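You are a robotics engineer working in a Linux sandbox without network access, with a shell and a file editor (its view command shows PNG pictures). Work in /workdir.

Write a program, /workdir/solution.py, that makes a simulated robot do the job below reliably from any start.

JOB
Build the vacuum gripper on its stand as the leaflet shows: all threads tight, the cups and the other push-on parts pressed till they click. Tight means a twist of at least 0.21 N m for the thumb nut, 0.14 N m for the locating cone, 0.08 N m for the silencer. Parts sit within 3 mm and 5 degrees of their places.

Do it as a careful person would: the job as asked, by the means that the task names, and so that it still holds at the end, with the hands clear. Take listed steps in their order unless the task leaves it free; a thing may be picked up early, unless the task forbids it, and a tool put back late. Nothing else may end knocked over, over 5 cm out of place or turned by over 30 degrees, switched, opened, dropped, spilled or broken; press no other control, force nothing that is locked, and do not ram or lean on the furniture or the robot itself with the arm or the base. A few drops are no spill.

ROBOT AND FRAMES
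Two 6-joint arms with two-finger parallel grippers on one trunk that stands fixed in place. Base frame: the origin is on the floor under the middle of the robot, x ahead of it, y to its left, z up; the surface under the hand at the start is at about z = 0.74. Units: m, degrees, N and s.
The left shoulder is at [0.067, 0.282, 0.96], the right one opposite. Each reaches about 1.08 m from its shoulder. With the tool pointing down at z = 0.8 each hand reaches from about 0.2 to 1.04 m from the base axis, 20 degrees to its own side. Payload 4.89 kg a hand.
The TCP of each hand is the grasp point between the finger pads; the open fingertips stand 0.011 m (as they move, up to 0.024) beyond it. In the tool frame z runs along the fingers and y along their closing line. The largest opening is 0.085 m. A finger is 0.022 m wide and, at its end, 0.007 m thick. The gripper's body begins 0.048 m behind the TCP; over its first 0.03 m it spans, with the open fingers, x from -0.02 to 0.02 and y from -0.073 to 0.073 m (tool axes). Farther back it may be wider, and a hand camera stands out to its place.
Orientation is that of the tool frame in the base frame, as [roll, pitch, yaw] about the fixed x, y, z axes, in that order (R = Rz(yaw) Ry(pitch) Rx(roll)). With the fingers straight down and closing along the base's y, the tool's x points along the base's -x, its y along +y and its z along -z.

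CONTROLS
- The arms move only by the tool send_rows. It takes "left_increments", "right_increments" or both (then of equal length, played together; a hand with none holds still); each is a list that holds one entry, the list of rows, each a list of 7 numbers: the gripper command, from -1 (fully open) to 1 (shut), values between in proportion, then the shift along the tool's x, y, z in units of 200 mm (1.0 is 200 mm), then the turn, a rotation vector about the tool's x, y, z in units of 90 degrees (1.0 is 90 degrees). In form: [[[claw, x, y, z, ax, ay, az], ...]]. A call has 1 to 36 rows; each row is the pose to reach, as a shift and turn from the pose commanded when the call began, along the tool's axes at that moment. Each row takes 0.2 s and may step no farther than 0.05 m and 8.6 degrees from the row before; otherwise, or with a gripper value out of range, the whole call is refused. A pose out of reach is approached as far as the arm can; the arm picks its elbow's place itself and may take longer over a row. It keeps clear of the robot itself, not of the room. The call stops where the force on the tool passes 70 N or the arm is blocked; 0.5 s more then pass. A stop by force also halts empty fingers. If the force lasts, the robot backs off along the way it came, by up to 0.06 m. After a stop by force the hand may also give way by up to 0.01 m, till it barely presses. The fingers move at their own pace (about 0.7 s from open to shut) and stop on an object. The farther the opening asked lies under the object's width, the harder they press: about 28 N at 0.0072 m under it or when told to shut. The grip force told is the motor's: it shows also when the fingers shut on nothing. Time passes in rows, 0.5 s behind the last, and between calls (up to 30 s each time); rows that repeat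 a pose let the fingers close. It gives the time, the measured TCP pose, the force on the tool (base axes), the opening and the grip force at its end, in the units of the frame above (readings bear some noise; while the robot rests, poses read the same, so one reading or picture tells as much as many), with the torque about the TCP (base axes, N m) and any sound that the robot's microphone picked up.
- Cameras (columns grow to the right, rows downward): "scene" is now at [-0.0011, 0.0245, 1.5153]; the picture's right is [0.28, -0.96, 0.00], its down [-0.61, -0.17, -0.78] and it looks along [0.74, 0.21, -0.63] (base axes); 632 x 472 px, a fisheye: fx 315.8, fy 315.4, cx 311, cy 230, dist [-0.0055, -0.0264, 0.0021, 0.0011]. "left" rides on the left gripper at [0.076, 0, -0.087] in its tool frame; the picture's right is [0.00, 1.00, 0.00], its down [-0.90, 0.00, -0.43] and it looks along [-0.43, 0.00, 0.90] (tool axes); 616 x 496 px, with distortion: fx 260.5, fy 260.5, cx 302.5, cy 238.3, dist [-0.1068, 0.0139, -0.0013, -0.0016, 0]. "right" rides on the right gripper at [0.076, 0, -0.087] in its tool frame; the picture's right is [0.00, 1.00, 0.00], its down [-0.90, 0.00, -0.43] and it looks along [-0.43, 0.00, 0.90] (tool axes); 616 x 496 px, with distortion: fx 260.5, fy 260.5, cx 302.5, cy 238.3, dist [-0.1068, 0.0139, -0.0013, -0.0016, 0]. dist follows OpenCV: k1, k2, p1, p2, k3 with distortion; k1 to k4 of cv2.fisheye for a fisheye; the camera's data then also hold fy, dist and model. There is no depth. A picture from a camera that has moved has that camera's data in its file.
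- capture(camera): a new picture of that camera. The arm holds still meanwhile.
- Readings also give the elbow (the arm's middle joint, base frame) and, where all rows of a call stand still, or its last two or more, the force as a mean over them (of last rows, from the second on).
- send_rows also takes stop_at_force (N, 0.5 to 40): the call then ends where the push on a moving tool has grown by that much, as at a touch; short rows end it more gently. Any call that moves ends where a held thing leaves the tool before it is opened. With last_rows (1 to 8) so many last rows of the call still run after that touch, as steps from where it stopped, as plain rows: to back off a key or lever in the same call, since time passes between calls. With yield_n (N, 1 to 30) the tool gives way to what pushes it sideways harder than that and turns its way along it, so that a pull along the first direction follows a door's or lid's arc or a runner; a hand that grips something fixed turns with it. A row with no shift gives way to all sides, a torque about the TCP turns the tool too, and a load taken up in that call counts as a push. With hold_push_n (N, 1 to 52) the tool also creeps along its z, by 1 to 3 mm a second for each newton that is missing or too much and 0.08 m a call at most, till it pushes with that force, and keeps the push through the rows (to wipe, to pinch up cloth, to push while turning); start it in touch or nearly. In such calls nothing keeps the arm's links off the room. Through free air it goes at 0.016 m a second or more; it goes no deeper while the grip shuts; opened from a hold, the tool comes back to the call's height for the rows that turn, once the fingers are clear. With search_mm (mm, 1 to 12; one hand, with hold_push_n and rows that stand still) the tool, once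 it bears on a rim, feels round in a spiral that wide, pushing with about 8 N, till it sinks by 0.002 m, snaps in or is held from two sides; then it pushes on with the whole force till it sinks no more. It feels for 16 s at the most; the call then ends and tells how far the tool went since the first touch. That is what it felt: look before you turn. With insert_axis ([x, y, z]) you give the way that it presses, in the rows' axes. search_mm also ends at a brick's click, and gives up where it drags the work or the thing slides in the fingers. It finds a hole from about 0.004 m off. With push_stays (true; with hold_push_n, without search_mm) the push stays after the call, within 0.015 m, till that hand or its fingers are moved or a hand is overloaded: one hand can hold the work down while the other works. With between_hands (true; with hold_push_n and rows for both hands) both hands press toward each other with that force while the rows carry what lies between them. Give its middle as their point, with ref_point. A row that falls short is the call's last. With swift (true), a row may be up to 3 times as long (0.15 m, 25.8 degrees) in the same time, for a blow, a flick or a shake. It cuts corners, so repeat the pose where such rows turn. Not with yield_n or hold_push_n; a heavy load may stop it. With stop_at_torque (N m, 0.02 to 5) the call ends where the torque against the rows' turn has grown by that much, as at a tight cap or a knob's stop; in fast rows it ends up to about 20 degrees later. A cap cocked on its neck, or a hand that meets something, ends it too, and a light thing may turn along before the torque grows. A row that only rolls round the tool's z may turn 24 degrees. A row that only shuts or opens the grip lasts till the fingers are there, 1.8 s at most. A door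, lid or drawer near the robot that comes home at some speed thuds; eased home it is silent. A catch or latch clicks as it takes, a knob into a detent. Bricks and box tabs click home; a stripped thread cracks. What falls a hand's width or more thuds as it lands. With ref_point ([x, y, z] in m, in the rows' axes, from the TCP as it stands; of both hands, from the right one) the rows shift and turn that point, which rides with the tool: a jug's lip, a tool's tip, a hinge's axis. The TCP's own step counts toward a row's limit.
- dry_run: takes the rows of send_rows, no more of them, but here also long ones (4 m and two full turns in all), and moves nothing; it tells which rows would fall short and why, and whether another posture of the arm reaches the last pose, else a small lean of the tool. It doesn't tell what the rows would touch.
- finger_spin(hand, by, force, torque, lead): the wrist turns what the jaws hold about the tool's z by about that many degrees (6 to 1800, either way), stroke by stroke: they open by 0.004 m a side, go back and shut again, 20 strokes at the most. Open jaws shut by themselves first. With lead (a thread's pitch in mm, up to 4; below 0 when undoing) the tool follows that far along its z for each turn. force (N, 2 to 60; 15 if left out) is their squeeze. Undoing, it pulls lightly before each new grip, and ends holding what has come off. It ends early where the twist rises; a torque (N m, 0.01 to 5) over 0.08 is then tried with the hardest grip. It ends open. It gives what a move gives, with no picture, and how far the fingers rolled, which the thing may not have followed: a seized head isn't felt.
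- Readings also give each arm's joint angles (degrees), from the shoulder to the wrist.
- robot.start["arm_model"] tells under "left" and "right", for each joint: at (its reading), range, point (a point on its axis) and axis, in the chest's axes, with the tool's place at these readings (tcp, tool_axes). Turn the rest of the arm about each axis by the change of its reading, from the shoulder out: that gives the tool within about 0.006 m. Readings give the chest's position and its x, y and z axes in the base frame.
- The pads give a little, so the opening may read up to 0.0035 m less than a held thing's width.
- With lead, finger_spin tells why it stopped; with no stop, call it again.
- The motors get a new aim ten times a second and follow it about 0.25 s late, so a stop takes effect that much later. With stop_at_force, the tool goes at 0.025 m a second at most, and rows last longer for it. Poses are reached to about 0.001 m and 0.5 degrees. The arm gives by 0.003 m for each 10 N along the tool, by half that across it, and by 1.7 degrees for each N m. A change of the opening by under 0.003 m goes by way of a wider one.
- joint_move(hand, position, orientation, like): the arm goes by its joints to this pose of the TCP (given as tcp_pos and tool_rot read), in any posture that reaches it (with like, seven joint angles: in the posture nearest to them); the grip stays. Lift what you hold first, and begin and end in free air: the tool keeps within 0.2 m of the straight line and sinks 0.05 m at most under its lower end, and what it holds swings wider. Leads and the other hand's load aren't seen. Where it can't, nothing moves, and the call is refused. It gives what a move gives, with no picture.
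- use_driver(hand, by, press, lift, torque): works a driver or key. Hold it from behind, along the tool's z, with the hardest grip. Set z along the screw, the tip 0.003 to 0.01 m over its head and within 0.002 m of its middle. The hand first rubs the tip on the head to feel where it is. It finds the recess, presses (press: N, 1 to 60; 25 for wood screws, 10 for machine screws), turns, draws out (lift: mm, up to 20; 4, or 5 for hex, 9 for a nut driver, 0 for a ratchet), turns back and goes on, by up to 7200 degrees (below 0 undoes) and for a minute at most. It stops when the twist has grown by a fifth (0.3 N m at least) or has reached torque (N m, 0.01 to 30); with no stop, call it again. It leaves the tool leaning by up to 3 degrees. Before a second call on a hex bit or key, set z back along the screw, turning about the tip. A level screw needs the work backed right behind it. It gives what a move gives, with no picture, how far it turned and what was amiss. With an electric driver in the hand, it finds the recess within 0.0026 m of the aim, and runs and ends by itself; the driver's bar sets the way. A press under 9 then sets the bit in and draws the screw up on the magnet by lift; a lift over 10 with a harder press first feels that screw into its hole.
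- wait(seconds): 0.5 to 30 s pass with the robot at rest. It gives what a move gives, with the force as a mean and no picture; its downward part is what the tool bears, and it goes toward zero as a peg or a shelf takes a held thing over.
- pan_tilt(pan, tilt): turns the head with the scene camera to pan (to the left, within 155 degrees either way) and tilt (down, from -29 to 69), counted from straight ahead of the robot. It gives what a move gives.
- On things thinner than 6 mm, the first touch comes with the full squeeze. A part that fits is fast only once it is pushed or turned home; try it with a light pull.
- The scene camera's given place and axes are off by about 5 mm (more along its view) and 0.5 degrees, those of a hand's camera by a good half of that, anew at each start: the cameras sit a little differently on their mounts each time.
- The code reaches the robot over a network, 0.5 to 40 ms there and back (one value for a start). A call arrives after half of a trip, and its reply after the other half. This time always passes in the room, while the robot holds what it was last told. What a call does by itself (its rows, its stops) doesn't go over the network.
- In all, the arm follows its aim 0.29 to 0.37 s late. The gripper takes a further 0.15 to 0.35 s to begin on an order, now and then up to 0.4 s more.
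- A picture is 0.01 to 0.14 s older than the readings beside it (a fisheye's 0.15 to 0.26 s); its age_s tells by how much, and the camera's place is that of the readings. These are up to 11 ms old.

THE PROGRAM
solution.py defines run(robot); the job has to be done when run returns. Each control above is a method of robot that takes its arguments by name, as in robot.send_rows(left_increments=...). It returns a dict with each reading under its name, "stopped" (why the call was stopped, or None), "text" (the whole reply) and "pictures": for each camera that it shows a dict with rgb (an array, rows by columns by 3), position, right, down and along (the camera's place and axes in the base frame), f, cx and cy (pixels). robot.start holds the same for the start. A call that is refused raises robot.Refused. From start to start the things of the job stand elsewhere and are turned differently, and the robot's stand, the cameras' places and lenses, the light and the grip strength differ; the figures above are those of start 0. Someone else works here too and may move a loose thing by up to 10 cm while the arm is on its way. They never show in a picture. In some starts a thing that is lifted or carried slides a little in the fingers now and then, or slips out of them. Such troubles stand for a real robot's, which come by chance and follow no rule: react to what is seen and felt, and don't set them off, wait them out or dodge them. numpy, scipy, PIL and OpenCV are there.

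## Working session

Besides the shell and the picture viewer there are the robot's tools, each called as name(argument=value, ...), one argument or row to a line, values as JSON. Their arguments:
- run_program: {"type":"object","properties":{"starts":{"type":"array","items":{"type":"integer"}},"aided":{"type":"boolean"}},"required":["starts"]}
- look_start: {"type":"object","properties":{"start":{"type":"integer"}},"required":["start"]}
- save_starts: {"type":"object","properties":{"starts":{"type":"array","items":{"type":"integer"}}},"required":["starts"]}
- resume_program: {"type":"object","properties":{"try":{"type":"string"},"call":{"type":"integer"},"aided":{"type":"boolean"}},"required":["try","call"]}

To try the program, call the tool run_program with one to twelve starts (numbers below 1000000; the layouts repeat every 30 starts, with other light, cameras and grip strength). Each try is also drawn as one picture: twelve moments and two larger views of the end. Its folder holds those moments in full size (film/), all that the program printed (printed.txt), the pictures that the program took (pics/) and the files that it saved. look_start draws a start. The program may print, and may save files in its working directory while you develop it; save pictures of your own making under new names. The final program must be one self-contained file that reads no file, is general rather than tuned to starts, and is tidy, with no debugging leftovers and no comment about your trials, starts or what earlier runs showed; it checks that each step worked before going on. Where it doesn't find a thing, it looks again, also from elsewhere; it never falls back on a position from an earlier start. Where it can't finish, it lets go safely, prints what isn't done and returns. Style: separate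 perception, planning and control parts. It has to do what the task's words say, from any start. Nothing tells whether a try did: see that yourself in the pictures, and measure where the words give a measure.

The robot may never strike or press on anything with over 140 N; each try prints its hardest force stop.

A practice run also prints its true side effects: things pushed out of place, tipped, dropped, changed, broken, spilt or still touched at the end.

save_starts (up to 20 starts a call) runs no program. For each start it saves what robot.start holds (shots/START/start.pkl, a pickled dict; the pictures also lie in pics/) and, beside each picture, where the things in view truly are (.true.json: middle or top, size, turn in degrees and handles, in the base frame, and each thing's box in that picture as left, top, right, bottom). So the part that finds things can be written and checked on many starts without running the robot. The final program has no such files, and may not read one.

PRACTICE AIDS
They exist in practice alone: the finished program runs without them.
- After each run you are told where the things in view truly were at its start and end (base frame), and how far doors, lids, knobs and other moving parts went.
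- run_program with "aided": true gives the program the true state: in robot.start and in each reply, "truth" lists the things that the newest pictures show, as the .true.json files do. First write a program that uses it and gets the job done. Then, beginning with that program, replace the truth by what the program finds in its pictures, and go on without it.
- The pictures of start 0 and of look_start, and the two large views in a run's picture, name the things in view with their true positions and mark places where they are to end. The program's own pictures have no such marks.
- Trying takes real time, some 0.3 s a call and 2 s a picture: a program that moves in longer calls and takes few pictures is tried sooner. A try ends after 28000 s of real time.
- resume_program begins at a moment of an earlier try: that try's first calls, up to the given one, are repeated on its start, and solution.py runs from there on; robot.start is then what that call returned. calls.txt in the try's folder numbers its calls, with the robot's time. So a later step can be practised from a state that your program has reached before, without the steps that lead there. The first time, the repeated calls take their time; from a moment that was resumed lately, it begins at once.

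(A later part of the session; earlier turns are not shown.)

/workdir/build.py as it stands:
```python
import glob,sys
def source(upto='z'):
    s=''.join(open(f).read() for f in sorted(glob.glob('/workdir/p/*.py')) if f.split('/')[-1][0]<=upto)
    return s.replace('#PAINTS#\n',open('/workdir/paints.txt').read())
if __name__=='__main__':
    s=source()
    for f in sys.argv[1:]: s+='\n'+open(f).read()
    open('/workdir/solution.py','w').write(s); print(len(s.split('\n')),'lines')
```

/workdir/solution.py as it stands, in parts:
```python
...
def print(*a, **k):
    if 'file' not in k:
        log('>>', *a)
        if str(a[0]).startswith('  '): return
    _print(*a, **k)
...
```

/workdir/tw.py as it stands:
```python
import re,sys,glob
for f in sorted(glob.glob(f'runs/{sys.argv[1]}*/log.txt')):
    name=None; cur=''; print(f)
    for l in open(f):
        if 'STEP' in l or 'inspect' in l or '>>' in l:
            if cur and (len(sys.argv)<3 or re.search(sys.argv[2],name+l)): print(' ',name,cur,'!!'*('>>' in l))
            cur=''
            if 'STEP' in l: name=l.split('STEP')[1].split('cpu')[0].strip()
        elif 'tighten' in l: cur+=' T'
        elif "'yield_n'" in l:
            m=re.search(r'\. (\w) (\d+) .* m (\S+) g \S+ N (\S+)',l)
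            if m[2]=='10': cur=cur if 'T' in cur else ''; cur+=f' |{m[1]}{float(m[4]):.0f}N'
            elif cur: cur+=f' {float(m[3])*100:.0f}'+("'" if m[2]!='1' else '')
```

```bash
cd /workdir && cp -r p p_ctx9c && python build.py && wc -l solution.py && python tw.py 031 | head -80
```

```text
2178 lines
2177 solution.py
runs/031_start100/log.txt
  right thumb nut  |r16N 2' 3' 15' 12 9 5 5 T 7 10 16 14 13 10 9 |r24N T 10 13 21 25 27 21 22 18 10 9 12 17 21 21 17 15 T 17 16 17 26 33 
  left thumb nut  |l15N -1' 4' 16' 16 14 10 11 T 9 14 16 14 20 13 14 |l24N T 11 12 10 15 16 23 26 15 16 12 12 14 20 30 24 21 T 22 24 17 16 14 14 31 
  silencer  |r16N 1' 4' 7' 10 14 12 10 T 11 11 13 12 8 14 1 |r24N T 13 11 13 19 
  filter  |r16N 
  right cone  |r16N 4' 2' 12' 15 14 16 24 T 20 19 20 13 13 15 23 
  left cone  |l11N 4' 0' 11' 16 21 18 18 T 14 14 10 11 17 22 
runs/031_start101/log.txt
  right thumb nut  |r16N 3' 21' 17 11 7 18 T 18 20 21 18 17 12 8 |r24N T 22 20 24 11 10 15 25 29 33 
  left thumb nut  |l16N 3' 21' 13 16 12 10 T 11 19 19 19 19 16 13 |l21N T 27 25 26 20 14 20 20 24 24 22 24 20 14 8 18 16 T 28 27 30 
  silencer  |l16N 4' -3' 12' 15 9 5 6 T 11 12 9 16 
  filter  |r14N 
  right cone  |r13N 0' -2' 19' 23 18 16 11 T 15 18 24 
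  left cone  |l13N -1' 0' 16' 13 14 18 20 T 20 14 17 13 14 19 21 |l21N T 32 
runs/031_start102/log.txt
  right thumb nut  |r13N 3' 13' 18 19 21 14 T 12 9 15 19 20 17 12 |r21N T 28 29 36 
  left thumb nut  |l12N 1' 16' 15 13 17 8 T 10 18 17 21 14 16 10 |l21N T 33 
  silencer  |l14N 1' 2' 3' 19' 17 16 19 15 T 16 
  filter  |r12N 
  right cone  |r13N 1' 4' 27' 21 24 19 17 T 17 16 24 
  left cone  |l13N 2' 3' 22' 18 16 23 20 T 23 
runs/031_start103/log.txt
  right thumb nut  |r12N 0' 6' 13' 13 11 9 7 T 5 11 14 10 7 10 9 |r19N T 14 14 19 28 25 29 27 17 19 17 9 16 18 23 33 
  left thumb nut  |l15N 5' 9' 15 16 19 17 T 17 16 10 9 19 20 21 |l16N T 12 11 22 22 27 18 18 14 13 10 16 22 20 21 19 16 T 14 7 18 26 25 20 20 18 16 13 14 21 26 20 19 15 T 14 14 16 25 26 26 20 16 15 9 10 10 22 19 21 17 
  silencer  |l16N 3' -4' 19' 15 16 7 8 T 8 7 13 13 14 
  filter  |r12N 
  right cone  |r12N 2' 5' 19' 22 15 15 15 T 13 13 16 17 16 16 9 |r18N T 26 
  left cone  |l12N -1' 3' 13' 20 18 20 14 T 18 9 12 16 20 19 17 |l19N T 26 
runs/031_start104/log.txt
  right thumb nut  |r14N 3' 13' 14 16 13 9 T 7 11 8 8 19 15 16 |r24N T 15 20 27 30 29 
  left thumb nut  |l12N 11' 6 10 11 17 T 20 22 15 15 15 15 9 |l24N T 18 28 31 
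  silencer  |l12N 3' 1' 13' 13 7 9 7 T 6 6 11 15 
  filter  |r16N !!
  filter  |l15N 
  right cone  |r13N 3' 3' 16' 16 12 18 23 T 22 
  left cone  |l16N 1' 3' 23' 27 24 21 19 T 13 24 
runs/031_start105/log.txt
  right thumb nut  |r13N 0' 7' 5 14 14 20 T 16 13 9 8 5 8 13 |r21N T 18 11 3 12 20 22 18 13 11 6 12 24 23 18 10 11 T 19 14 10 15 17 28 34 
  left thumb nut  |l12N 2' 0' 15' 13 13 12 9 T 15 19 16 16 8 8 11 |l22N T 14 7 14 15 24 21 15 13 11 10 17 21 23 19 16 15 T 10 13 14 17 20 25 33 
  silencer  |l12N !!
  silencer  |l13N -1' 3' 15' 12 14 11 10 T 8 10 14 11 15 
  filter  |l14N 
  right cone  |r13N 2' 3' 18' 14 15 14 13 T 14 17 22 
  left cone  |l14N 2' 1' 20' 13 15 12 18 T 18 21 20 
runs/031_start106/log.txt
  right thumb nut  |r15N -1' 9' 7 12 17 15 T 16 17 14 9 15 20 23 |r21N T 20 16 20 28 37 
  left thumb nut  |l14N 5' 6' 13' 14 21 15 11 T 9 13 14 17 16 19 15 |l21N T 14 12 10 15 17 26 32 
  silencer  |l14N 1' 3' 13' 11 14 16 14 T 10 7 16 
  filter  |l14N 
  right cone  |r14N 5' 1' 24' 19 21 18 13 T 15 23 
  left cone  |l13N -2' 4' 23' 20 17 12 22 T 21 22 
runs/031_start107/log.txt
  right thumb nut  |r15N 2' 10' 13 9 9 14 T 20 14 16 11 11 12 10 |r22N T 19 20 14 15 19 27 34 
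  left thumb nut  |l12N 2' 4' 11' 8 9 4 8 T 10 11 15 10 8 7 7 |l22N T 14 16 23 23 24 19 17 17 13 16 22 25 19 21 15 10 T 22 16 13 20 31 
  silencer  |l11N !!
  silencer  |l15N 2' !!
  silencer  |l15N 0' 14' 11 12 12 9 T 8 13 12 7 12 4 8 |l22N T 29 
  filter  |r15N 
  right cone  |r16N 4' 1' 18' 22 23 21 23 T 22 
  left cone  |l15N 1' 1' 21' 20 21 19 11 T 14 20 24 
runs/031_start108/log.txt
  right thumb nut  |r11N 4' 7' 13 9 9 14 T 22 22 15 15 13 10 9 |r17N T 27 21 18 16 12 20 27 26 25 18 20 17 14 13 22 30 T 31 
  left thumb nut  |l12N 3' 13' 12 18 24 21 T 18 21 18 14 11 15 16 |l18N T 20 14 13 17 25 26 23 19 18 15 14 24 31 
  silencer  |r15N 2' -2' 15' 14 11 1 10 T 12 17 
  filter  |r12N 
  right cone  |r14N 1' 1' 17' 22 27 28 24 T 22 
  left cone  |l15N 5' 0' 25' 20 19 23 14 T 16 24 
runs/031_start109/log.txt
  right thumb nut  |r16N 2' 19' 19 13 12 13 T 13 16 18 22 15 14 12 |r22N T 30 22 18 14 15 9 14 19 28 20 22 12 16 11 19 27 T 36 
  left thumb nut  |l16N 7' 12' 17 11 10 12 T 16 19 19 18 7 12 8 |l22N T 21 20 19 12 7 13 15 28 21 19 15 11 13 19 27 27 T 35 
  silencer  |l15N 5' 4' 0' 19' 22 19 15 14 T 17 
  filter  |r13N 
  right cone  |r14N 2' 0' 20' 21 18 16 13 T 18 24 
  left cone  |l15N 3' 0' 17' 17 23 20 16 T 21 14 14 14 21 23 
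runs/031_start110/log.txt
  right thumb nut  |r12N 4' 8' 11 11 18 17 T 21 19 18 13 16 10 7 |r26N T 17 20 16 7 16 14 23 32 
  left thumb nut  |l10N 4' 15' 11 6 9 9 T 5 5 8 16 13 11 11 |l29N T 23 23 32 
  silencer  |r12N 16' 17 13 16 10 T 9 8 18 
  filter  |r13N 
  right cone  |r15N 3' 3' 26' 22 19 18 14 T 16 23 
```

```bash
cd /workdir && ls; ls runs 2>/dev/null | tail; cat build.py; cat lg.sh; cat tw.py
```

```text
build.py
dev.py
dims.pkl
ed.py
fitdims.py
learn.py
lg.sh
lib_.py
o1.txt
o2.txt
old
p
p_ctx8a
p_ctx9a
p_ctx9b
p_ctx9c
paints.txt
pics
runs
shots
show.py
showsurvey.py
solution.py
src
start0
t1.py
t10.py
t11.py
t2.py
t3.py
t4.py
t5.py
t6.py
t7.py
t8.py
t9.py
tw.py
v
031_start102
031_start103
031_start104
031_start105
031_start106
031_start107
031_start108
031_start109
031_start110
031_start111
import glob,sys
def source(upto='z'):
    s=''.join(open(f).read() for f in sorted(glob.glob('/workdir/p/*.py')) if f.split('/')[-1][0]<=upto)
    return s.replace('#PAINTS#\n',open('/workdir/paints.txt').read())
if __name__=='__main__':
    s=source()
    for f in sys.argv[1:]: s+='\n'+open(f).read()
    open('/workdir/solution.py','w').write(s); print(len(s.split('\n')),'lines')
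#!/bin/bash
# lg.sh RUN from to [grep]
awk -v a=$2 -v b=$3 '$1>=a && $1<=b' /workdir/runs/$1/log.txt | sed -E "s/ +/ /g; s/\{'stop_at_force': ([0-9.]+)\}/F\1/; s/\{'hold_push_n': ([0-9.]+)\}/P\1/; s/stopped in row ([0-9]+) \((left|right) hand\): /STOP\1 /; s/truth-belief/tb/g; s/Grip\(side=|pitch=|flipped=|lying=//g; s/\{'by.*\} //; s/the twist at the wrist rose to the torque asked for/TIGHT/; s/; the commanded pose is now the measured one//; s/(left|right) joints allow a turn about the tool.s z of: \[[^]]*\]//; s/ \[[0-9. -]+\] d\[/ d[/; s/, / /g" | grep -E "${4:-.}" | cut -c1-${W:-190}
import re,sys,glob
for f in sorted(glob.glob(f'runs/{sys.argv[1]}*/log.txt')):
    name=None; cur=''; print(f)
    for l in open(f):
        if 'STEP' in l or 'inspect' in l or '>>' in l:
            if cur and (len(sys.argv)<3 or re.search(sys.argv[2],name+l)): print(' ',name,cur,'!!'*('>>' in l))
            cur=''
            if 'STEP' in l: name=l.split('STEP')[1].split('cpu')[0].strip()
        elif 'tighten' in l: cur+=' T'
        elif "'yield_n'" in l:
            m=re.search(r'\. (\w) (\d+) .* m (\S+) g \S+ N (\S+)',l)
            if m[2]=='10': cur=cur if 'T' in cur else ''; cur+=f' |{m[1]}{float(m[4]):.0f}N'
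            elif cur: cur+=f' {float(m[3])*100:.0f}'+("'" if m[2]!='1' else '')
```

```bash
cd /workdir && python -m pyflakes solution.py 2>&1 | head; python - <<'E'
import ast,re
s=open('solution.py').read()
t=ast.parse(s)
names=[]
for n in ast.walk(t):
    if isinstance(n,(ast.FunctionDef,ast.ClassDef)): names.append(n.name)
for n in t.body:
    if isinstance(n,ast.Assign):
        for x in n.targets:
            for y in ast.walk(x):
                if isinstance(y,ast.Name): names.append(y.id)
    if isinstance(n,(ast.Import,ast.ImportFrom)):
        for a in n.names: names.append((a.asname or a.name))
for n in names:
    if len(re.findall(r'\b'+re.escape(n)+r'\b',s))<2: print('unused',n)
print([l for l in s.split('\n') if 'print(' in l])
print(max(len(l) for l in s.split('\n')))
E
grep -nE "open\(|pickle|truth|trial|debug|start [0-9]" solution.py | head -20; ls runs/031_start104 runs/031_start104/film; cat runs/031_start104/printed.txt
```

```text
python3.13: No module named pyflakes
unused run
['    def footprint(self):', '        print(f"Taking stock again, because {mishap}.")', '                print(f"While clearing the hands, {mishap}.")', '        print(f"Stopping, because {reason}.")', '    print("Not done: " + ", ".join(step.name for step in job.to_do) + "." if job.to_do else "The gripper is built.")']
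158
runs/031_start104:
calls.txt
film
film.png
log.txt
looks.pkl
pics
printed.txt
solution.py
start.pkl
states.pkl

runs/031_start104/film:
00_0s.png
01_55s.png
02_96s.png
03_188s.png
04_298s.png
05_459s.png
06_633s.png
07_871s.png
08_1076s.png
09_1323s.png
10_1545s.png
11_1841s.png
Taking stock again, because a part was heard to pop off.
The gripper is built.
```

run_program(
  starts=[112,113,114,115,116,117,118,119,120,121,122,123],
)

```text
start 112: the program ran to its end; ended at 2662 s after 1520 calls; force stops 0; side effects: none; picture: runs/032_start112/film.png
truly, at the start (base frame, m): gripper beam middle [0.829, 0.156, 0.766], turned 10.0 degrees; cross arm middle [0.833, 0.329, 0.766], turned -82.0 degrees; coil spring middle [0.695, -0.054, 0.752], turned 111.0 degrees; coil spring middle [0.958, 0.01, 0.752], turned -161.0 degrees; cross arm middle [0.963, 0.453, 0.766], turned -72.0 degrees; coil spring middle [0.877, -0.276, 0.752], turned -177.0 degrees; coil spring middle [0.726, -0.098, 0.752], turned 110.0 degrees; thumb nut middle [0.809, -0.188, 0.75], turned 54.0 degrees; locating cone middle [1.025, -0.381, 0.775], turned 108.0 degrees; bellows cup middle [0.749, -0.26, 0.755], turned 166.0 degrees; bellows cup middle [0.738, -0.498, 0.755], turned 50.0 degrees; thumb nut middle [0.975, -0.438, 0.75], turned 169.0 degrees; locating cone middle [0.755, -0.334, 0.775], turned 171.0 degrees; bellows cup middle [0.95, -0.294, 0.755], turned -136.0 degrees; bellows cup middle [0.813, -0.542, 0.755], turned 172.0 degrees; vacuum ejector middle [0.658, -0.241, 0.759], turned 89.0 degrees
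truly, at the end (base frame, m): gripper beam middle [0.855, -0.05, 0.811], turned -91.0 degrees; cross arm middle [0.854, -0.138, 0.837], turned -90.0 degrees; coil spring middle [0.764, 0.039, 0.843], turned 87.0 degrees; coil spring middle [0.947, 0.037, 0.843], turned -165.0 degrees; cross arm middle [0.855, 0.038, 0.837], turned -91.0 degrees; coil spring middle [0.945, -0.139, 0.843], turned -57.0 degrees; coil spring middle [0.762, -0.138, 0.843], turned 26.0 degrees; thumb nut middle [0.854, -0.138, 0.835], turned -172.0 degrees; locating cone middle [0.856, 0.094, 0.846], turned 152.0 degrees; bellows cup middle [0.762, -0.138, 0.87], turned 177.0 degrees; bellows cup middle [0.763, 0.039, 0.87], turned 89.0 degrees; thumb nut middle [0.856, 0.038, 0.835], turned -35.0 degrees; locating cone middle [0.853, -0.194, 0.846], turned -46.0 degrees; bellows cup middle [0.946, -0.138, 0.87], turned -120.0 degrees; bellows cup middle [0.947, 0.037, 0.87], turned -139.0 degrees; vacuum ejector middle [0.855, -0.05, 0.83], turned -91.0 degrees
Taking stock again, because the cone has left the fingers.
Taking stock again, because the spring has left the fingers.
The gripper is built.

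start 113: the program ran to its end; ended at 2505 s after 1357 calls; force stops 0; side effects: none; picture: runs/032_start113/film.png
truly, at the start (base frame, m): gripper beam middle [0.818, 0.185, 0.766], turned -175.0 degrees; cross arm middle [0.809, 0.313, 0.766], turned -98.0 degrees; coil spring middle [0.897, 0.079, 0.752], turned -44.0 degrees; coil spring middle [0.696, 0.077, 0.752], turned -151.0 degrees; cross arm middle [0.745, 0.436, 0.766], turned 64.0 degrees; coil spring middle [0.985, 0.005, 0.752], turned -13.0 degrees; coil spring middle [0.963, -0.168, 0.752], turned -153.0 degrees; thumb nut middle [0.766, -0.527, 0.75], turned 168.0 degrees; locating cone middle [0.731, -0.02, 0.775], turned -157.0 degrees; bellows cup middle [0.678, -0.101, 0.755], turned -29.0 degrees; bellows cup middle [0.8, -0.631, 0.755], turned 42.0 degrees; thumb nut middle [0.659, -0.322, 0.75], turned -170.0 degrees; locating cone middle [0.913, -0.439, 0.775], turned -95.0 degrees; bellows cup middle [0.627, -0.221, 0.755], turned 109.0 degrees; bellows cup middle [0.812, -0.303, 0.755], turned -127.0 degrees; vacuum ejector middle [0.717, -0.237, 0.759], turned -9.0 degrees
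truly, at the end (base frame, m): gripper beam middle [0.855, -0.05, 0.811], turned -90.0 degrees; cross arm middle [0.855, -0.138, 0.837], turned -90.0 degrees; coil spring middle [0.946, 0.037, 0.843], turned -49.0 degrees; coil spring middle [0.763, 0.038, 0.843], turned -149.0 degrees; cross arm middle [0.855, 0.037, 0.837], turned 90.0 degrees; coil spring middle [0.762, -0.137, 0.843], turned 126.0 degrees; thumb nut middle [0.855, 0.038, 0.835], turned 9.0 degrees; locating cone middle [0.854, -0.194, 0.846], turned -41.0 degrees; bellows cup middle [0.763, -0.137, 0.87], turned -33.0 degrees; bellows cup middle [0.947, 0.037, 0.87], turned 96.0 degrees; thumb nut middle [0.854, -0.138, 0.835], turned -22.0 degrees; locating cone middle [0.855, 0.094, 0.846], turned 93.0 degrees; bellows cup middle [0.763, 0.038, 0.87], turned 130.0 degrees; bellows cup middle [0.947, -0.138, 0.87], turned -105.0 degrees; vacuum ejector middle [0.855, -0.05, 0.83], turned -90.0 degrees; silencer middle [0.855, -0.025, 0.859], turned -136.0 degrees
Taking stock again, because the spring has left the fingers.
Taking stock again, because the fingers did not close on the part as they should.
Taking stock again, because the thumb nut has left the fingers.
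Taking stock again, because a part was heard to pop off.
The gripper is built.

start 114: the program ran to its end; ended at 1918 s after 1108 calls; force stops 0; side effects: none; picture: runs/032_start114/film.png
truly, at the start (base frame, m): gripper beam middle [0.802, 0.325, 0.766], turned 177.0 degrees; cross arm middle [0.84, 0.581, 0.766], turned 83.0 degrees; coil spring middle [0.997, 0.178, 0.752], turned 49.0 degrees; coil spring middle [0.779, -0.112, 0.752], turned 35.0 degrees; cross arm middle [0.856, 0.48, 0.766], turned 105.0 degrees; coil spring middle [0.824, -0.135, 0.752], turned 50.0 degrees; coil spring middle [0.769, 0.082, 0.752], turned -147.0 degrees; thumb nut middle [0.736, -0.366, 0.75], turned 30.0 degrees; locating cone middle [0.814, -0.062, 0.775], turned -156.0 degrees; bellows cup middle [0.673, -0.157, 0.755], turned -74.0 degrees; bellows cup middle [0.724, 0.143, 0.755], turned 1.0 degrees; thumb nut middle [0.66, -0.503, 0.75], turned 167.0 degrees; locating cone middle [0.848, -0.483, 0.775], turned 169.0 degrees; bellows cup middle [1.035, -0.113, 0.755], turned 72.0 degrees; bellows cup middle [0.743, -0.234, 0.755], turned 9.0 degrees; vacuum ejector middle [0.916, -0.398, 0.759], turned -47.0 degrees
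truly, at the end (base frame, m): gripper beam middle [0.855, 0.05, 0.811], turned -91.0 degrees; cross arm middle [0.855, 0.138, 0.837], turned 89.0 degrees; coil spring middle [0.947, 0.137, 0.843], turned 112.0 degrees; coil spring middle [0.761, -0.037, 0.843], turned -1.0 degrees; cross arm middle [0.854, -0.037, 0.837], turned 90.0 degrees; coil spring middle [0.946, -0.038, 0.843], turned 12.0 degrees; coil spring middle [0.763, 0.139, 0.843], turned -154.0 degrees; thumb nut middle [0.854, -0.038, 0.835], turned 164.0 degrees; locating cone middle [0.853, -0.094, 0.846], turned -34.0 degrees; bellows cup middle [0.762, -0.037, 0.87], turned -68.0 degrees; bellows cup middle [0.947, 0.137, 0.87], turned -16.0 degrees; thumb nut middle [0.856, 0.138, 0.835], turned -50.0 degrees; locating cone middle [0.856, 0.194, 0.846], turned -26.0 degrees; bellows cup middle [0.946, -0.038, 0.87], turned 70.0 degrees; bellows cup middle [0.763, 0.14, 0.87], turned 35.0 degrees; vacuum ejector middle [0.855, 0.05, 0.83], turned -91.0 degrees
Taking stock again, because a part was heard to pop off.
The gripper is built.

start 115: the program ran to its end; ended at 1902 s after 1058 calls; force stops 0; side effects: none; picture: runs/032_start115/film.png
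truly, at the start (base frame, m): gripper beam middle [0.922, 0.205, 0.767], turned 100.0 degrees; cross arm middle [0.842, 0.422, 0.766], turned -89.0 degrees; coil spring middle [0.75, -0.069, 0.752], turned -121.0 degrees; coil spring middle [0.759, 0.144, 0.752], turned 107.0 degrees; cross arm middle [0.773, 0.529, 0.766], turned -80.0 degrees; coil spring middle [0.738, 0.277, 0.752], turned -90.0 degrees; coil spring middle [0.661, 0.192, 0.752], turned 13.0 degrees; thumb nut middle [0.738, -0.506, 0.75], turned 78.0 degrees; locating cone middle [0.805, -0.309, 0.775], turned 17.0 degrees; bellows cup middle [0.952, -0.396, 0.755], turned -115.0 degrees; bellows cup middle [0.854, -0.185, 0.755], turned -179.0 degrees; thumb nut middle [0.763, -0.165, 0.75], turned -33.0 degrees; locating cone middle [0.702, -0.395, 0.775], turned -19.0 degrees; bellows cup middle [0.694, 0.025, 0.755], turned -8.0 degrees; bellows cup middle [0.694, -0.177, 0.755], turned 127.0 degrees; vacuum ejector middle [0.963, -0.105, 0.759], turned -91.0 degrees
truly, at the end (base frame, m): gripper beam middle [0.855, 0.05, 0.811], turned -90.0 degrees; cross arm middle [0.854, -0.038, 0.837], turned -90.0 degrees; coil spring middle [0.761, -0.037, 0.843], turned 178.0 degrees; coil spring middle [0.946, -0.038, 0.843], turned 92.0 degrees; cross arm middle [0.855, 0.138, 0.837], turned -90.0 degrees; coil spring middle [0.947, 0.138, 0.843], turned -99.0 degrees; coil spring middle [0.762, 0.138, 0.843], turned -57.0 degrees; thumb nut middle [0.855, 0.138, 0.835], turned -95.0 degrees; locating cone middle [0.854, -0.094, 0.846], turned 159.0 degrees; bellows cup middle [0.947, 0.137, 0.87], turned -79.0 degrees; bellows cup middle [0.946, -0.038, 0.87], turned -169.0 degrees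; thumb nut middle [0.854, -0.038, 0.835], turned 100.0 degrees; locating cone middle [0.855, 0.194, 0.846], turned 178.0 degrees; bellows cup middle [0.762, -0.037, 0.87], turned -9.0 degrees; bellows cup middle [0.763, 0.138, 0.87], turned 147.0 degrees; vacuum ejector middle [0.855, 0.05, 0.83], turned -90.0 degrees
Taking stock again, because the beam has left the fingers.
The gripper is built.

start 116: the program ran to its end; ended at 2344 s after 1308 calls; force stops 0; side effects: none; picture: runs/032_start116/film.png
truly, at the start (base frame, m): gripper beam middle [0.794, 0.255, 0.766], turned 71.0 degrees; cross arm middle [0.851, 0.471, 0.766], turned -90.0 degrees; coil spring middle [0.959, 0.115, 0.752], turned 27.0 degrees; coil spring middle [0.662, 0.306, 0.752], turned -75.0 degrees; cross arm middle [0.776, 0.58, 0.766], turned 56.0 degrees; coil spring middle [0.801, 0.0, 0.752], turned -113.0 degrees; coil spring middle [0.742, 0.019, 0.752], turned -175.0 degrees; thumb nut middle [0.709, -0.279, 0.75], turned 28.0 degrees; locating cone middle [0.973, -0.423, 0.775], turned 93.0 degrees; bellows cup middle [0.937, -0.031, 0.755], turned -171.0 degrees; bellows cup middle [0.841, -0.157, 0.755], turned -144.0 degrees; thumb nut middle [0.658, -0.033, 0.75], turned 93.0 degrees; locating cone middle [0.769, -0.354, 0.775], turned 9.0 degrees; bellows cup middle [0.782, -0.296, 0.755], turned 123.0 degrees; bellows cup middle [0.637, -0.131, 0.755], turned -158.0 degrees; vacuum ejector middle [0.929, -0.18, 0.759], turned -111.0 degrees
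truly, at the end (base frame, m): gripper beam middle [0.855, 0.1, 0.811], turned -91.0 degrees; cross arm middle [0.854, 0.012, 0.837], turned -91.0 degrees; coil spring middle [0.949, 0.188, 0.843], turned 28.0 degrees; cross arm middle [0.857, 0.188, 0.837], turned 90.0 degrees; coil spring middle [0.762, 0.013, 0.843], turned -81.0 degrees; coil spring middle [0.946, 0.012, 0.843], turned -174.0 degrees; thumb nut middle [0.856, 0.188, 0.835], turned -115.0 degrees; locating cone middle [0.857, 0.244, 0.846], turned -79.0 degrees; bellows cup middle [0.765, 0.188, 0.87], turned -149.0 degrees; bellows cup middle [0.762, 0.013, 0.87], turned -125.0 degrees; thumb nut middle [0.854, 0.012, 0.835], turned -149.0 degrees; locating cone middle [0.853, -0.044, 0.846], turned 151.0 degrees; bellows cup middle [0.949, 0.188, 0.87], turned 154.0 degrees; bellows cup middle [0.946, 0.011, 0.87], turned -147.0 degrees; vacuum ejector middle [0.855, 0.1, 0.83], turned -91.0 degrees; silencer middle [0.855, 0.125, 0.859], turned -100.0 degrees
Taking stock again, because the fingers did not close on the part as they should.
Taking stock again, because the silencer has left the fingers.
The gripper is built.

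start 117: the program ran to its end; ended at 2159 s after 1225 calls; force stops 0; side effects: none; picture: runs/032_start117/film.png
truly, at the start (base frame, m): gripper beam middle [0.794, 0.382, 0.766], turned -1.0 degrees; cross arm middle [0.746, 0.524, 0.766], turned -98.0 degrees; coil spring middle [0.712, 0.144, 0.752], turned 130.0 degrees; coil spring middle [0.938, 0.288, 0.752], turned -105.0 degrees; cross arm middle [0.778, 0.646, 0.766], turned 66.0 degrees; coil spring middle [0.982, 0.005, 0.752], turned 36.0 degrees; coil spring middle [0.872, 0.009, 0.752], turned 92.0 degrees; thumb nut middle [0.872, -0.312, 0.75], turned -57.0 degrees; locating cone middle [0.804, -0.237, 0.775], turned -134.0 degrees; bellows cup middle [0.788, -0.341, 0.755], turned 113.0 degrees; bellows cup middle [1.027, -0.069, 0.755], turned -29.0 degrees; thumb nut middle [1.049, -0.265, 0.75], turned -173.0 degrees; locating cone middle [0.664, -0.33, 0.775], turned 58.0 degrees; bellows cup middle [0.919, -0.115, 0.755], turned -90.0 degrees; bellows cup middle [0.698, -0.046, 0.755], turned -173.0 degrees; vacuum ejector middle [0.923, -0.416, 0.759], turned -156.0 degrees
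truly, at the end (base frame, m): gripper beam middle [0.855, 0.15, 0.811], turned -90.0 degrees; cross arm middle [0.854, 0.062, 0.837], turned -90.0 degrees; coil spring middle [0.762, 0.061, 0.843], turned 125.0 degrees; coil spring middle [0.947, 0.237, 0.843], turned 8.0 degrees; cross arm middle [0.855, 0.237, 0.837], turned 90.0 degrees; coil spring middle [0.946, 0.061, 0.843], turned 6.0 degrees; thumb nut middle [0.854, 0.062, 0.835], turned 90.0 degrees; locating cone middle [0.854, 0.006, 0.846], turned 36.0 degrees; bellows cup middle [0.763, 0.238, 0.87], turned 150.0 degrees; bellows cup middle [0.946, 0.061, 0.87], turned -30.0 degrees; thumb nut middle [0.855, 0.238, 0.835], turned 6.0 degrees; locating cone middle [0.856, 0.294, 0.846], turned -115.0 degrees; bellows cup middle [0.947, 0.237, 0.87], turned -59.0 degrees; bellows cup middle [0.762, 0.062, 0.87], turned -163.0 degrees; vacuum ejector middle [0.855, 0.15, 0.83], turned -90.0 degrees; silencer middle [0.855, 0.175, 0.859], turned 98.0 degrees
Taking stock again, because the cross arm has left the fingers.
Taking stock again, because the fingers did not close on the part as they should.
Taking stock again, because a part was heard to pop off.
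The gripper is built.

start 118: the program ran to its end; ended at 2125 s after 1163 calls; force stops 0; side effects: none; picture: runs/032_start118/film.png
truly, at the start (base frame, m): gripper beam middle [0.834, 0.323, 0.766], turned -7.0 degrees; cross arm middle [0.985, 0.445, 0.766], turned -91.0 degrees; coil spring middle [0.644, 0.115, 0.752], turned -23.0 degrees; coil spring middle [0.777, 0.201, 0.752], turned -12.0 degrees; cross arm middle [0.775, 0.6, 0.766], turned -138.0 degrees; coil spring middle [0.648, -0.037, 0.752], turned -50.0 degrees; coil spring middle [0.985, 0.137, 0.752], turned -173.0 degrees; thumb nut middle [0.728, 0.11, 0.75], turned 95.0 degrees; locating cone middle [0.725, -0.183, 0.775], turned -62.0 degrees; bellows cup middle [0.678, -0.256, 0.755], turned 22.0 degrees; bellows cup middle [0.806, -0.036, 0.755], turned -121.0 degrees; thumb nut middle [0.869, -0.323, 0.75], turned 31.0 degrees; locating cone middle [0.738, -0.401, 0.775], turned 32.0 degrees; bellows cup middle [0.817, -0.201, 0.755], turned -119.0 degrees; bellows cup middle [0.924, -0.12, 0.755], turned -98.0 degrees; vacuum ejector middle [1.019, -0.313, 0.759], turned -39.0 degrees
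truly, at the end (base frame, m): gripper beam middle [0.855, 0.1, 0.811], turned -91.0 degrees; cross arm middle [0.853, 0.012, 0.837], turned -91.0 degrees; coil spring middle [0.945, 0.009, 0.843], turned -25.0 degrees; coil spring middle [0.947, 0.187, 0.843], turned 7.0 degrees; cross arm middle [0.855, 0.188, 0.837], turned -90.0 degrees; coil spring middle [0.761, 0.015, 0.843], turned -51.0 degrees; thumb nut middle [0.854, 0.012, 0.835], turned -148.0 degrees; locating cone middle [0.853, -0.044, 0.846], turned 75.0 degrees; bellows cup middle [0.947, 0.187, 0.87], turned 56.0 degrees; bellows cup middle [0.945, 0.01, 0.87], turned -120.0 degrees; thumb nut middle [0.856, 0.188, 0.835], turned -140.0 degrees; locating cone middle [0.857, 0.244, 0.846], turned -134.0 degrees; bellows cup middle [0.763, 0.188, 0.87], turned -85.0 degrees; bellows cup middle [0.761, 0.014, 0.87], turned -83.0 degrees; vacuum ejector middle [0.855, 0.1, 0.83], turned -91.0 degrees; silencer middle [0.855, 0.125, 0.859], turned 82.0 degrees
Taking stock again, because the ejector has left the fingers.
Taking stock again, because a part was heard to pop off.
The gripper is built.

start 119: the program ran to its end; ended at 1928 s after 1085 calls; force stops 0; side effects: none; picture: runs/032_start119/film.png
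truly, at the start (base frame, m): gripper beam middle [0.845, 0.29, 0.766], turned -26.0 degrees; cross arm middle [0.778, 0.518, 0.766], turned 94.0 degrees; coil spring middle [0.721, 0.123, 0.752], turned 136.0 degrees; coil spring middle [0.77, -0.009, 0.752], turned -165.0 degrees; cross arm middle [0.831, 0.458, 0.766], turned -95.0 degrees; coil spring middle [0.745, -0.125, 0.752], turned 114.0 degrees; coil spring middle [0.758, -0.063, 0.752], turned 154.0 degrees; thumb nut middle [0.865, -0.168, 0.75], turned -13.0 degrees; locating cone middle [0.824, -0.241, 0.775], turned 90.0 degrees; bellows cup middle [0.673, -0.131, 0.755], turned 135.0 degrees; bellows cup middle [0.964, -0.208, 0.755], turned -161.0 degrees; thumb nut middle [0.841, -0.108, 0.75], turned -113.0 degrees; locating cone middle [0.936, -0.115, 0.775], turned -88.0 degrees; bellows cup middle [0.772, -0.484, 0.755], turned -79.0 degrees; bellows cup middle [0.984, -0.351, 0.755], turned 31.0 degrees; vacuum ejector middle [0.702, -0.343, 0.759], turned -49.0 degrees
truly, at the end (base frame, m): gripper beam middle [0.855, 0.05, 0.811], turned -91.0 degrees; cross arm middle [0.856, 0.138, 0.837], turned 89.0 degrees; coil spring middle [0.76, -0.036, 0.843], turned 116.0 degrees; cross arm middle [0.853, -0.038, 0.837], turned -91.0 degrees; coil spring middle [0.944, -0.039, 0.843], turned 118.0 degrees; coil spring middle [0.948, 0.135, 0.843], turned 160.0 degrees; thumb nut middle [0.854, -0.038, 0.835], turned 83.0 degrees; locating cone middle [0.857, 0.194, 0.846], turned -94.0 degrees; bellows cup middle [0.761, -0.036, 0.87], turned 144.0 degrees; bellows cup middle [0.945, -0.039, 0.87], turned -153.0 degrees; thumb nut middle [0.856, 0.138, 0.835], turned -69.0 degrees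; locating cone middle [0.853, -0.094, 0.846], turned 41.0 degrees; bellows cup middle [0.948, 0.136, 0.87], turned -31.0 degrees; bellows cup middle [0.764, 0.139, 0.87], turned 61.0 degrees; vacuum ejector middle [0.855, 0.05, 0.83], turned -91.0 degrees; silencer middle [0.855, 0.075, 0.859], turned 149.0 degrees
Taking stock again, because the fingers did not close on the part as they should.
The gripper is built.

start 120: the program ran to its end; ended at 3379 s after 2024 calls; force stops 0; side effects: none; picture: runs/032_start120/film.png
truly, at the start (base frame, m): gripper beam middle [0.886, 0.224, 0.766], turned 28.0 degrees; cross arm middle [0.819, 0.397, 0.766], turned -89.0 degrees; coil spring middle [0.754, -0.093, 0.752], turned -35.0 degrees; coil spring middle [0.746, 0.023, 0.752], turned 106.0 degrees; cross arm middle [0.88, 0.476, 0.766], turned 101.0 degrees; coil spring middle [0.753, -0.054, 0.752], turned -11.0 degrees; coil spring middle [0.809, -0.095, 0.752], turned 6.0 degrees; thumb nut middle [0.764, -0.37, 0.75], turned -78.0 degrees; locating cone middle [0.825, -0.39, 0.775], turned 2.0 degrees; bellows cup middle [1.022, -0.104, 0.755], turned 116.0 degrees; bellows cup middle [1.003, -0.225, 0.755], turned -47.0 degrees; locating cone middle [0.908, -0.133, 0.775], turned 163.0 degrees; bellows cup middle [0.645, -0.359, 0.755], turned -123.0 degrees; bellows cup middle [0.704, -0.094, 0.755], turned 91.0 degrees; vacuum ejector middle [0.696, -0.246, 0.759], turned 118.0 degrees; silencer middle [0.768, -0.416, 0.76], turned -175.0 degrees
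truly, at the end (base frame, m): gripper beam middle [0.855, 0.05, 0.811], turned -91.0 degrees; cross arm middle [0.854, -0.038, 0.837], turned -91.0 degrees; coil spring middle [0.762, -0.035, 0.843], turned 108.0 degrees; cross arm middle [0.855, 0.139, 0.837], turned 89.0 degrees; coil spring middle [0.948, 0.138, 0.843], turned -53.0 degrees; coil spring middle [0.946, -0.04, 0.843], turned -16.0 degrees; thumb nut middle [0.856, 0.138, 0.835], turned 129.0 degrees; locating cone middle [0.856, 0.194, 0.846], turned -172.0 degrees; bellows cup middle [0.946, -0.04, 0.87], turned 84.0 degrees; bellows cup middle [0.763, 0.14, 0.87], turned -23.0 degrees; thumb nut middle [0.854, -0.038, 0.835], turned 75.0 degrees; locating cone middle [0.853, -0.094, 0.846], turned -61.0 degrees; bellows cup middle [0.947, 0.137, 0.87], turned -91.0 degrees; bellows cup middle [0.762, -0.036, 0.87], turned 93.0 degrees; vacuum ejector middle [0.855, 0.05, 0.83], turned -91.0 degrees; silencer middle [0.855, 0.075, 0.859], turned 15.0 degrees
Taking stock again, because the sensor has left the fingers.
Taking stock again, because a part was heard to pop off.
Taking stock again, because the plug did not go on its pin.
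Taking stock again, because the spring has left the fingers.
Taking stock again, because the spring has left the fingers.
Taking stock again, because the fingers did not close on the part as they should.
The gripper is built.

start 121: the program ran to its end; ended at 4417 s after 2645 calls; force stops 0; side effects: vg spring2 on the floor; picture: runs/032_start121/film.png
truly, at the start (base frame, m): gripper beam middle [0.865, 0.3, 0.766], turned -2.0 degrees; cross arm middle [0.989, 0.405, 0.766], turned -89.0 degrees; coil spring middle [0.732, 0.043, 0.752], turned 114.0 degrees; coil spring middle [0.849, 0.191, 0.752], turned -125.0 degrees; cross arm middle [0.826, 0.513, 0.766], turned 86.0 degrees; coil spring middle [0.961, 0.175, 0.752], turned 178.0 degrees; coil spring middle [0.749, -0.414, 0.752], turned -168.0 degrees; thumb nut middle [0.67, -0.358, 0.75], turned -6.0 degrees; locating cone middle [0.895, -0.347, 0.775], turned -74.0 degrees; bellows cup middle [0.888, -0.101, 0.755], turned -176.0 degrees; bellows cup middle [1.119, -0.35, 0.755], turned 112.0 degrees; thumb nut middle [0.85, -0.298, 0.75], turned 139.0 degrees; locating cone middle [0.727, -0.234, 0.775], turned -152.0 degrees; bellows cup middle [1.053, -0.231, 0.755], turned -167.0 degrees; bellows cup middle [0.814, -0.504, 0.755], turned 147.0 degrees; vacuum ejector middle [0.959, -0.519, 0.759], turned -65.0 degrees
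truly, at the end (base frame, m): gripper beam middle [0.855, 0.05, 0.811], turned -90.0 degrees; cross arm middle [0.855, -0.038, 0.837], turned -90.0 degrees; coil spring middle [0.763, -0.038, 0.843], turned 136.0 degrees; cross arm middle [0.855, 0.138, 0.837], turned 90.0 degrees; coil spring middle [0.762, 0.139, 0.843], turned -129.0 degrees; thumb nut middle [0.855, 0.138, 0.835], turned 168.0 degrees; locating cone middle [0.855, 0.194, 0.846], turned 153.0 degrees; bellows cup middle [0.76, -0.141, 0.755], turned 173.0 degrees; bellows cup middle [1.119, -0.35, 0.755], turned 112.0 degrees; thumb nut middle [0.855, -0.038, 0.835], turned -86.0 degrees; locating cone middle [0.855, -0.094, 0.846], turned -21.0 degrees; bellows cup middle [1.053, -0.231, 0.755], turned -167.0 degrees; bellows cup middle [0.814, -0.504, 0.755], turned 147.0 degrees; vacuum ejector middle [0.855, 0.05, 0.83], turned -90.0 degrees; silencer middle [0.855, 0.075, 0.859], turned -44.0 degrees; vacuum filter middle [0.855, 0.025, 0.856], turned 24.0 degrees
Taking stock again, because the ejector has left the fingers.
Taking stock again, because the ejector has left the fingers.
Taking stock again, because a part was heard to pop off.
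Taking stock again, because the cone has left the fingers.
Taking stock again, because the cone has left the fingers.
Taking stock again, because the spring has left the fingers.
Taking stock again, because the spring has left the fingers.
Taking stock again, because the spring has left the fingers.
Taking stock again, because no way was found to fit the spring 2 on the left cross arm.
Taking stock again, because no way was found to fit the spring 2 on the left cross arm.
Stopping, because no way was found to fit the spring 2 on the left cross arm.
Not done: spring 2 on the left cross arm, cup 1 on the right cross arm, cup 2 on the right cross arm, cup 1 on the left cross arm, cup 2 on the left cross arm.

start 122: the program ran to its end; ended at 1836 s after 1052 calls; force stops 0; side effects: none; picture: runs/032_start122/film.png
truly, at the start (base frame, m): gripper beam middle [0.853, 0.17, 0.766], turned -21.0 degrees; cross arm middle [0.755, 0.357, 0.766], turned 75.0 degrees; coil spring middle [0.656, 0.009, 0.752], turned 58.0 degrees; coil spring middle [0.703, -0.008, 0.752], turned -157.0 degrees; cross arm middle [0.767, 0.449, 0.766], turned 83.0 degrees; coil spring middle [0.651, -0.117, 0.752], turned -112.0 degrees; coil spring middle [0.911, -0.223, 0.752], turned 173.0 degrees; thumb nut middle [0.934, -0.382, 0.75], turned -29.0 degrees; locating cone middle [0.754, -0.519, 0.775], turned -121.0 degrees; bellows cup middle [0.731, -0.583, 0.755], turned -164.0 degrees; bellows cup middle [1.049, -0.347, 0.755], turned 118.0 degrees; thumb nut middle [0.956, -0.228, 0.75], turned 148.0 degrees; locating cone middle [1.09, -0.451, 0.775], turned -98.0 degrees; bellows cup middle [0.808, -0.18, 0.755], turned -106.0 degrees; bellows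 cup middle [0.7, -0.106, 0.755], turned -164.0 degrees; vacuum ejector middle [0.853, -0.43, 0.759], turned -69.0 degrees
truly, at the end (base frame, m): gripper beam middle [0.855, -0.05, 0.811], turned -91.0 degrees; cross arm middle [0.854, -0.138, 0.837], turned 89.0 degrees; coil spring middle [0.948, 0.037, 0.843], turned 67.0 degrees; coil spring middle [0.765, 0.04, 0.843], turned 136.0 degrees; cross arm middle [0.856, 0.038, 0.837], turned 89.0 degrees; coil spring middle [0.762, -0.137, 0.843], turned -100.0 degrees; coil spring middle [0.945, -0.14, 0.843], turned 77.0 degrees; thumb nut middle [0.856, 0.038, 0.835], turned 137.0 degrees; locating cone middle [0.853, -0.194, 0.846], turned 39.0 degrees; bellows cup middle [0.948, 0.037, 0.87], turned -114.0 degrees; bellows cup middle [0.764, 0.04, 0.87], turned 139.0 degrees; thumb nut middle [0.854, -0.138, 0.835], turned -42.0 degrees; locating cone middle [0.857, 0.094, 0.846], turned 73.0 degrees; bellows cup middle [0.946, -0.139, 0.87], turned -71.0 degrees; bellows cup middle [0.762, -0.137, 0.87], turned -155.0 degrees; vacuum ejector middle [0.855, -0.05, 0.83], turned -91.0 degrees
Taking stock again, because the fingers did not close on the part as they should.
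The gripper is built.

start 123: the program ran to its end; ended at 1895 s after 1044 calls; force stops 0; side effects: none; picture: runs/032_start123/film.png
truly, at the start (base frame, m): gripper beam middle [0.82, 0.108, 0.766], turned 1.0 degrees; cross arm middle [0.901, 0.274, 0.766], turned 104.0 degrees; coil spring middle [0.719, 0.011, 0.752], turned 74.0 degrees; coil spring middle [0.811, -0.24, 0.752], turned -98.0 degrees; cross arm middle [0.887, 0.491, 0.766], turned -51.0 degrees; coil spring middle [0.701, -0.174, 0.752], turned -144.0 degrees; coil spring middle [0.845, -0.175, 0.752], turned 139.0 degrees; thumb nut middle [0.734, -0.094, 0.75], turned 93.0 degrees; locating cone middle [0.707, -0.602, 0.775], turned 127.0 degrees; bellows cup middle [0.857, -0.5, 0.755], turned -74.0 degrees; bellows cup middle [0.681, -0.285, 0.755], turned -169.0 degrees; thumb nut middle [0.857, -0.245, 0.75], turned -85.0 degrees; locating cone middle [0.765, -0.532, 0.775], turned -94.0 degrees; bellows cup middle [0.737, -0.369, 0.755], turned 32.0 degrees; bellows cup middle [0.681, -0.436, 0.755], turned -51.0 degrees; vacuum ejector middle [1.073, -0.541, 0.759], turned -151.0 degrees
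truly, at the end (base frame, m): gripper beam middle [0.855, -0.05, 0.811], turned -90.0 degrees; cross arm middle [0.854, -0.138, 0.837], turned 89.0 degrees; coil spring middle [0.764, 0.039, 0.843], turned 22.0 degrees; cross arm middle [0.856, 0.038, 0.837], turned -91.0 degrees; coil spring middle [0.762, -0.138, 0.843], turned -133.0 degrees; coil spring middle [0.948, 0.037, 0.843], turned 161.0 degrees; thumb nut middle [0.856, 0.038, 0.835], turned -133.0 degrees; locating cone middle [0.856, 0.094, 0.846], turned -32.0 degrees; bellows cup middle [0.948, 0.037, 0.87], turned -34.0 degrees; bellows cup middle [0.762, -0.138, 0.87], turned -154.0 degrees; thumb nut middle [0.854, -0.138, 0.835], turned -14.0 degrees; locating cone middle [0.854, -0.194, 0.846], turned 65.0 degrees; bellows cup middle [0.946, -0.139, 0.87], turned 52.0 degrees; bellows cup middle [0.764, 0.039, 0.87], turned -11.0 degrees; vacuum ejector middle [0.855, -0.05, 0.83], turned -90.0 degrees; silencer middle [0.855, -0.025, 0.859], turned -22.0 degrees
Taking stock again, because the ejector has left the fingers.
Taking stock again, because the ejector has left the fingers.
The gripper is built.
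```

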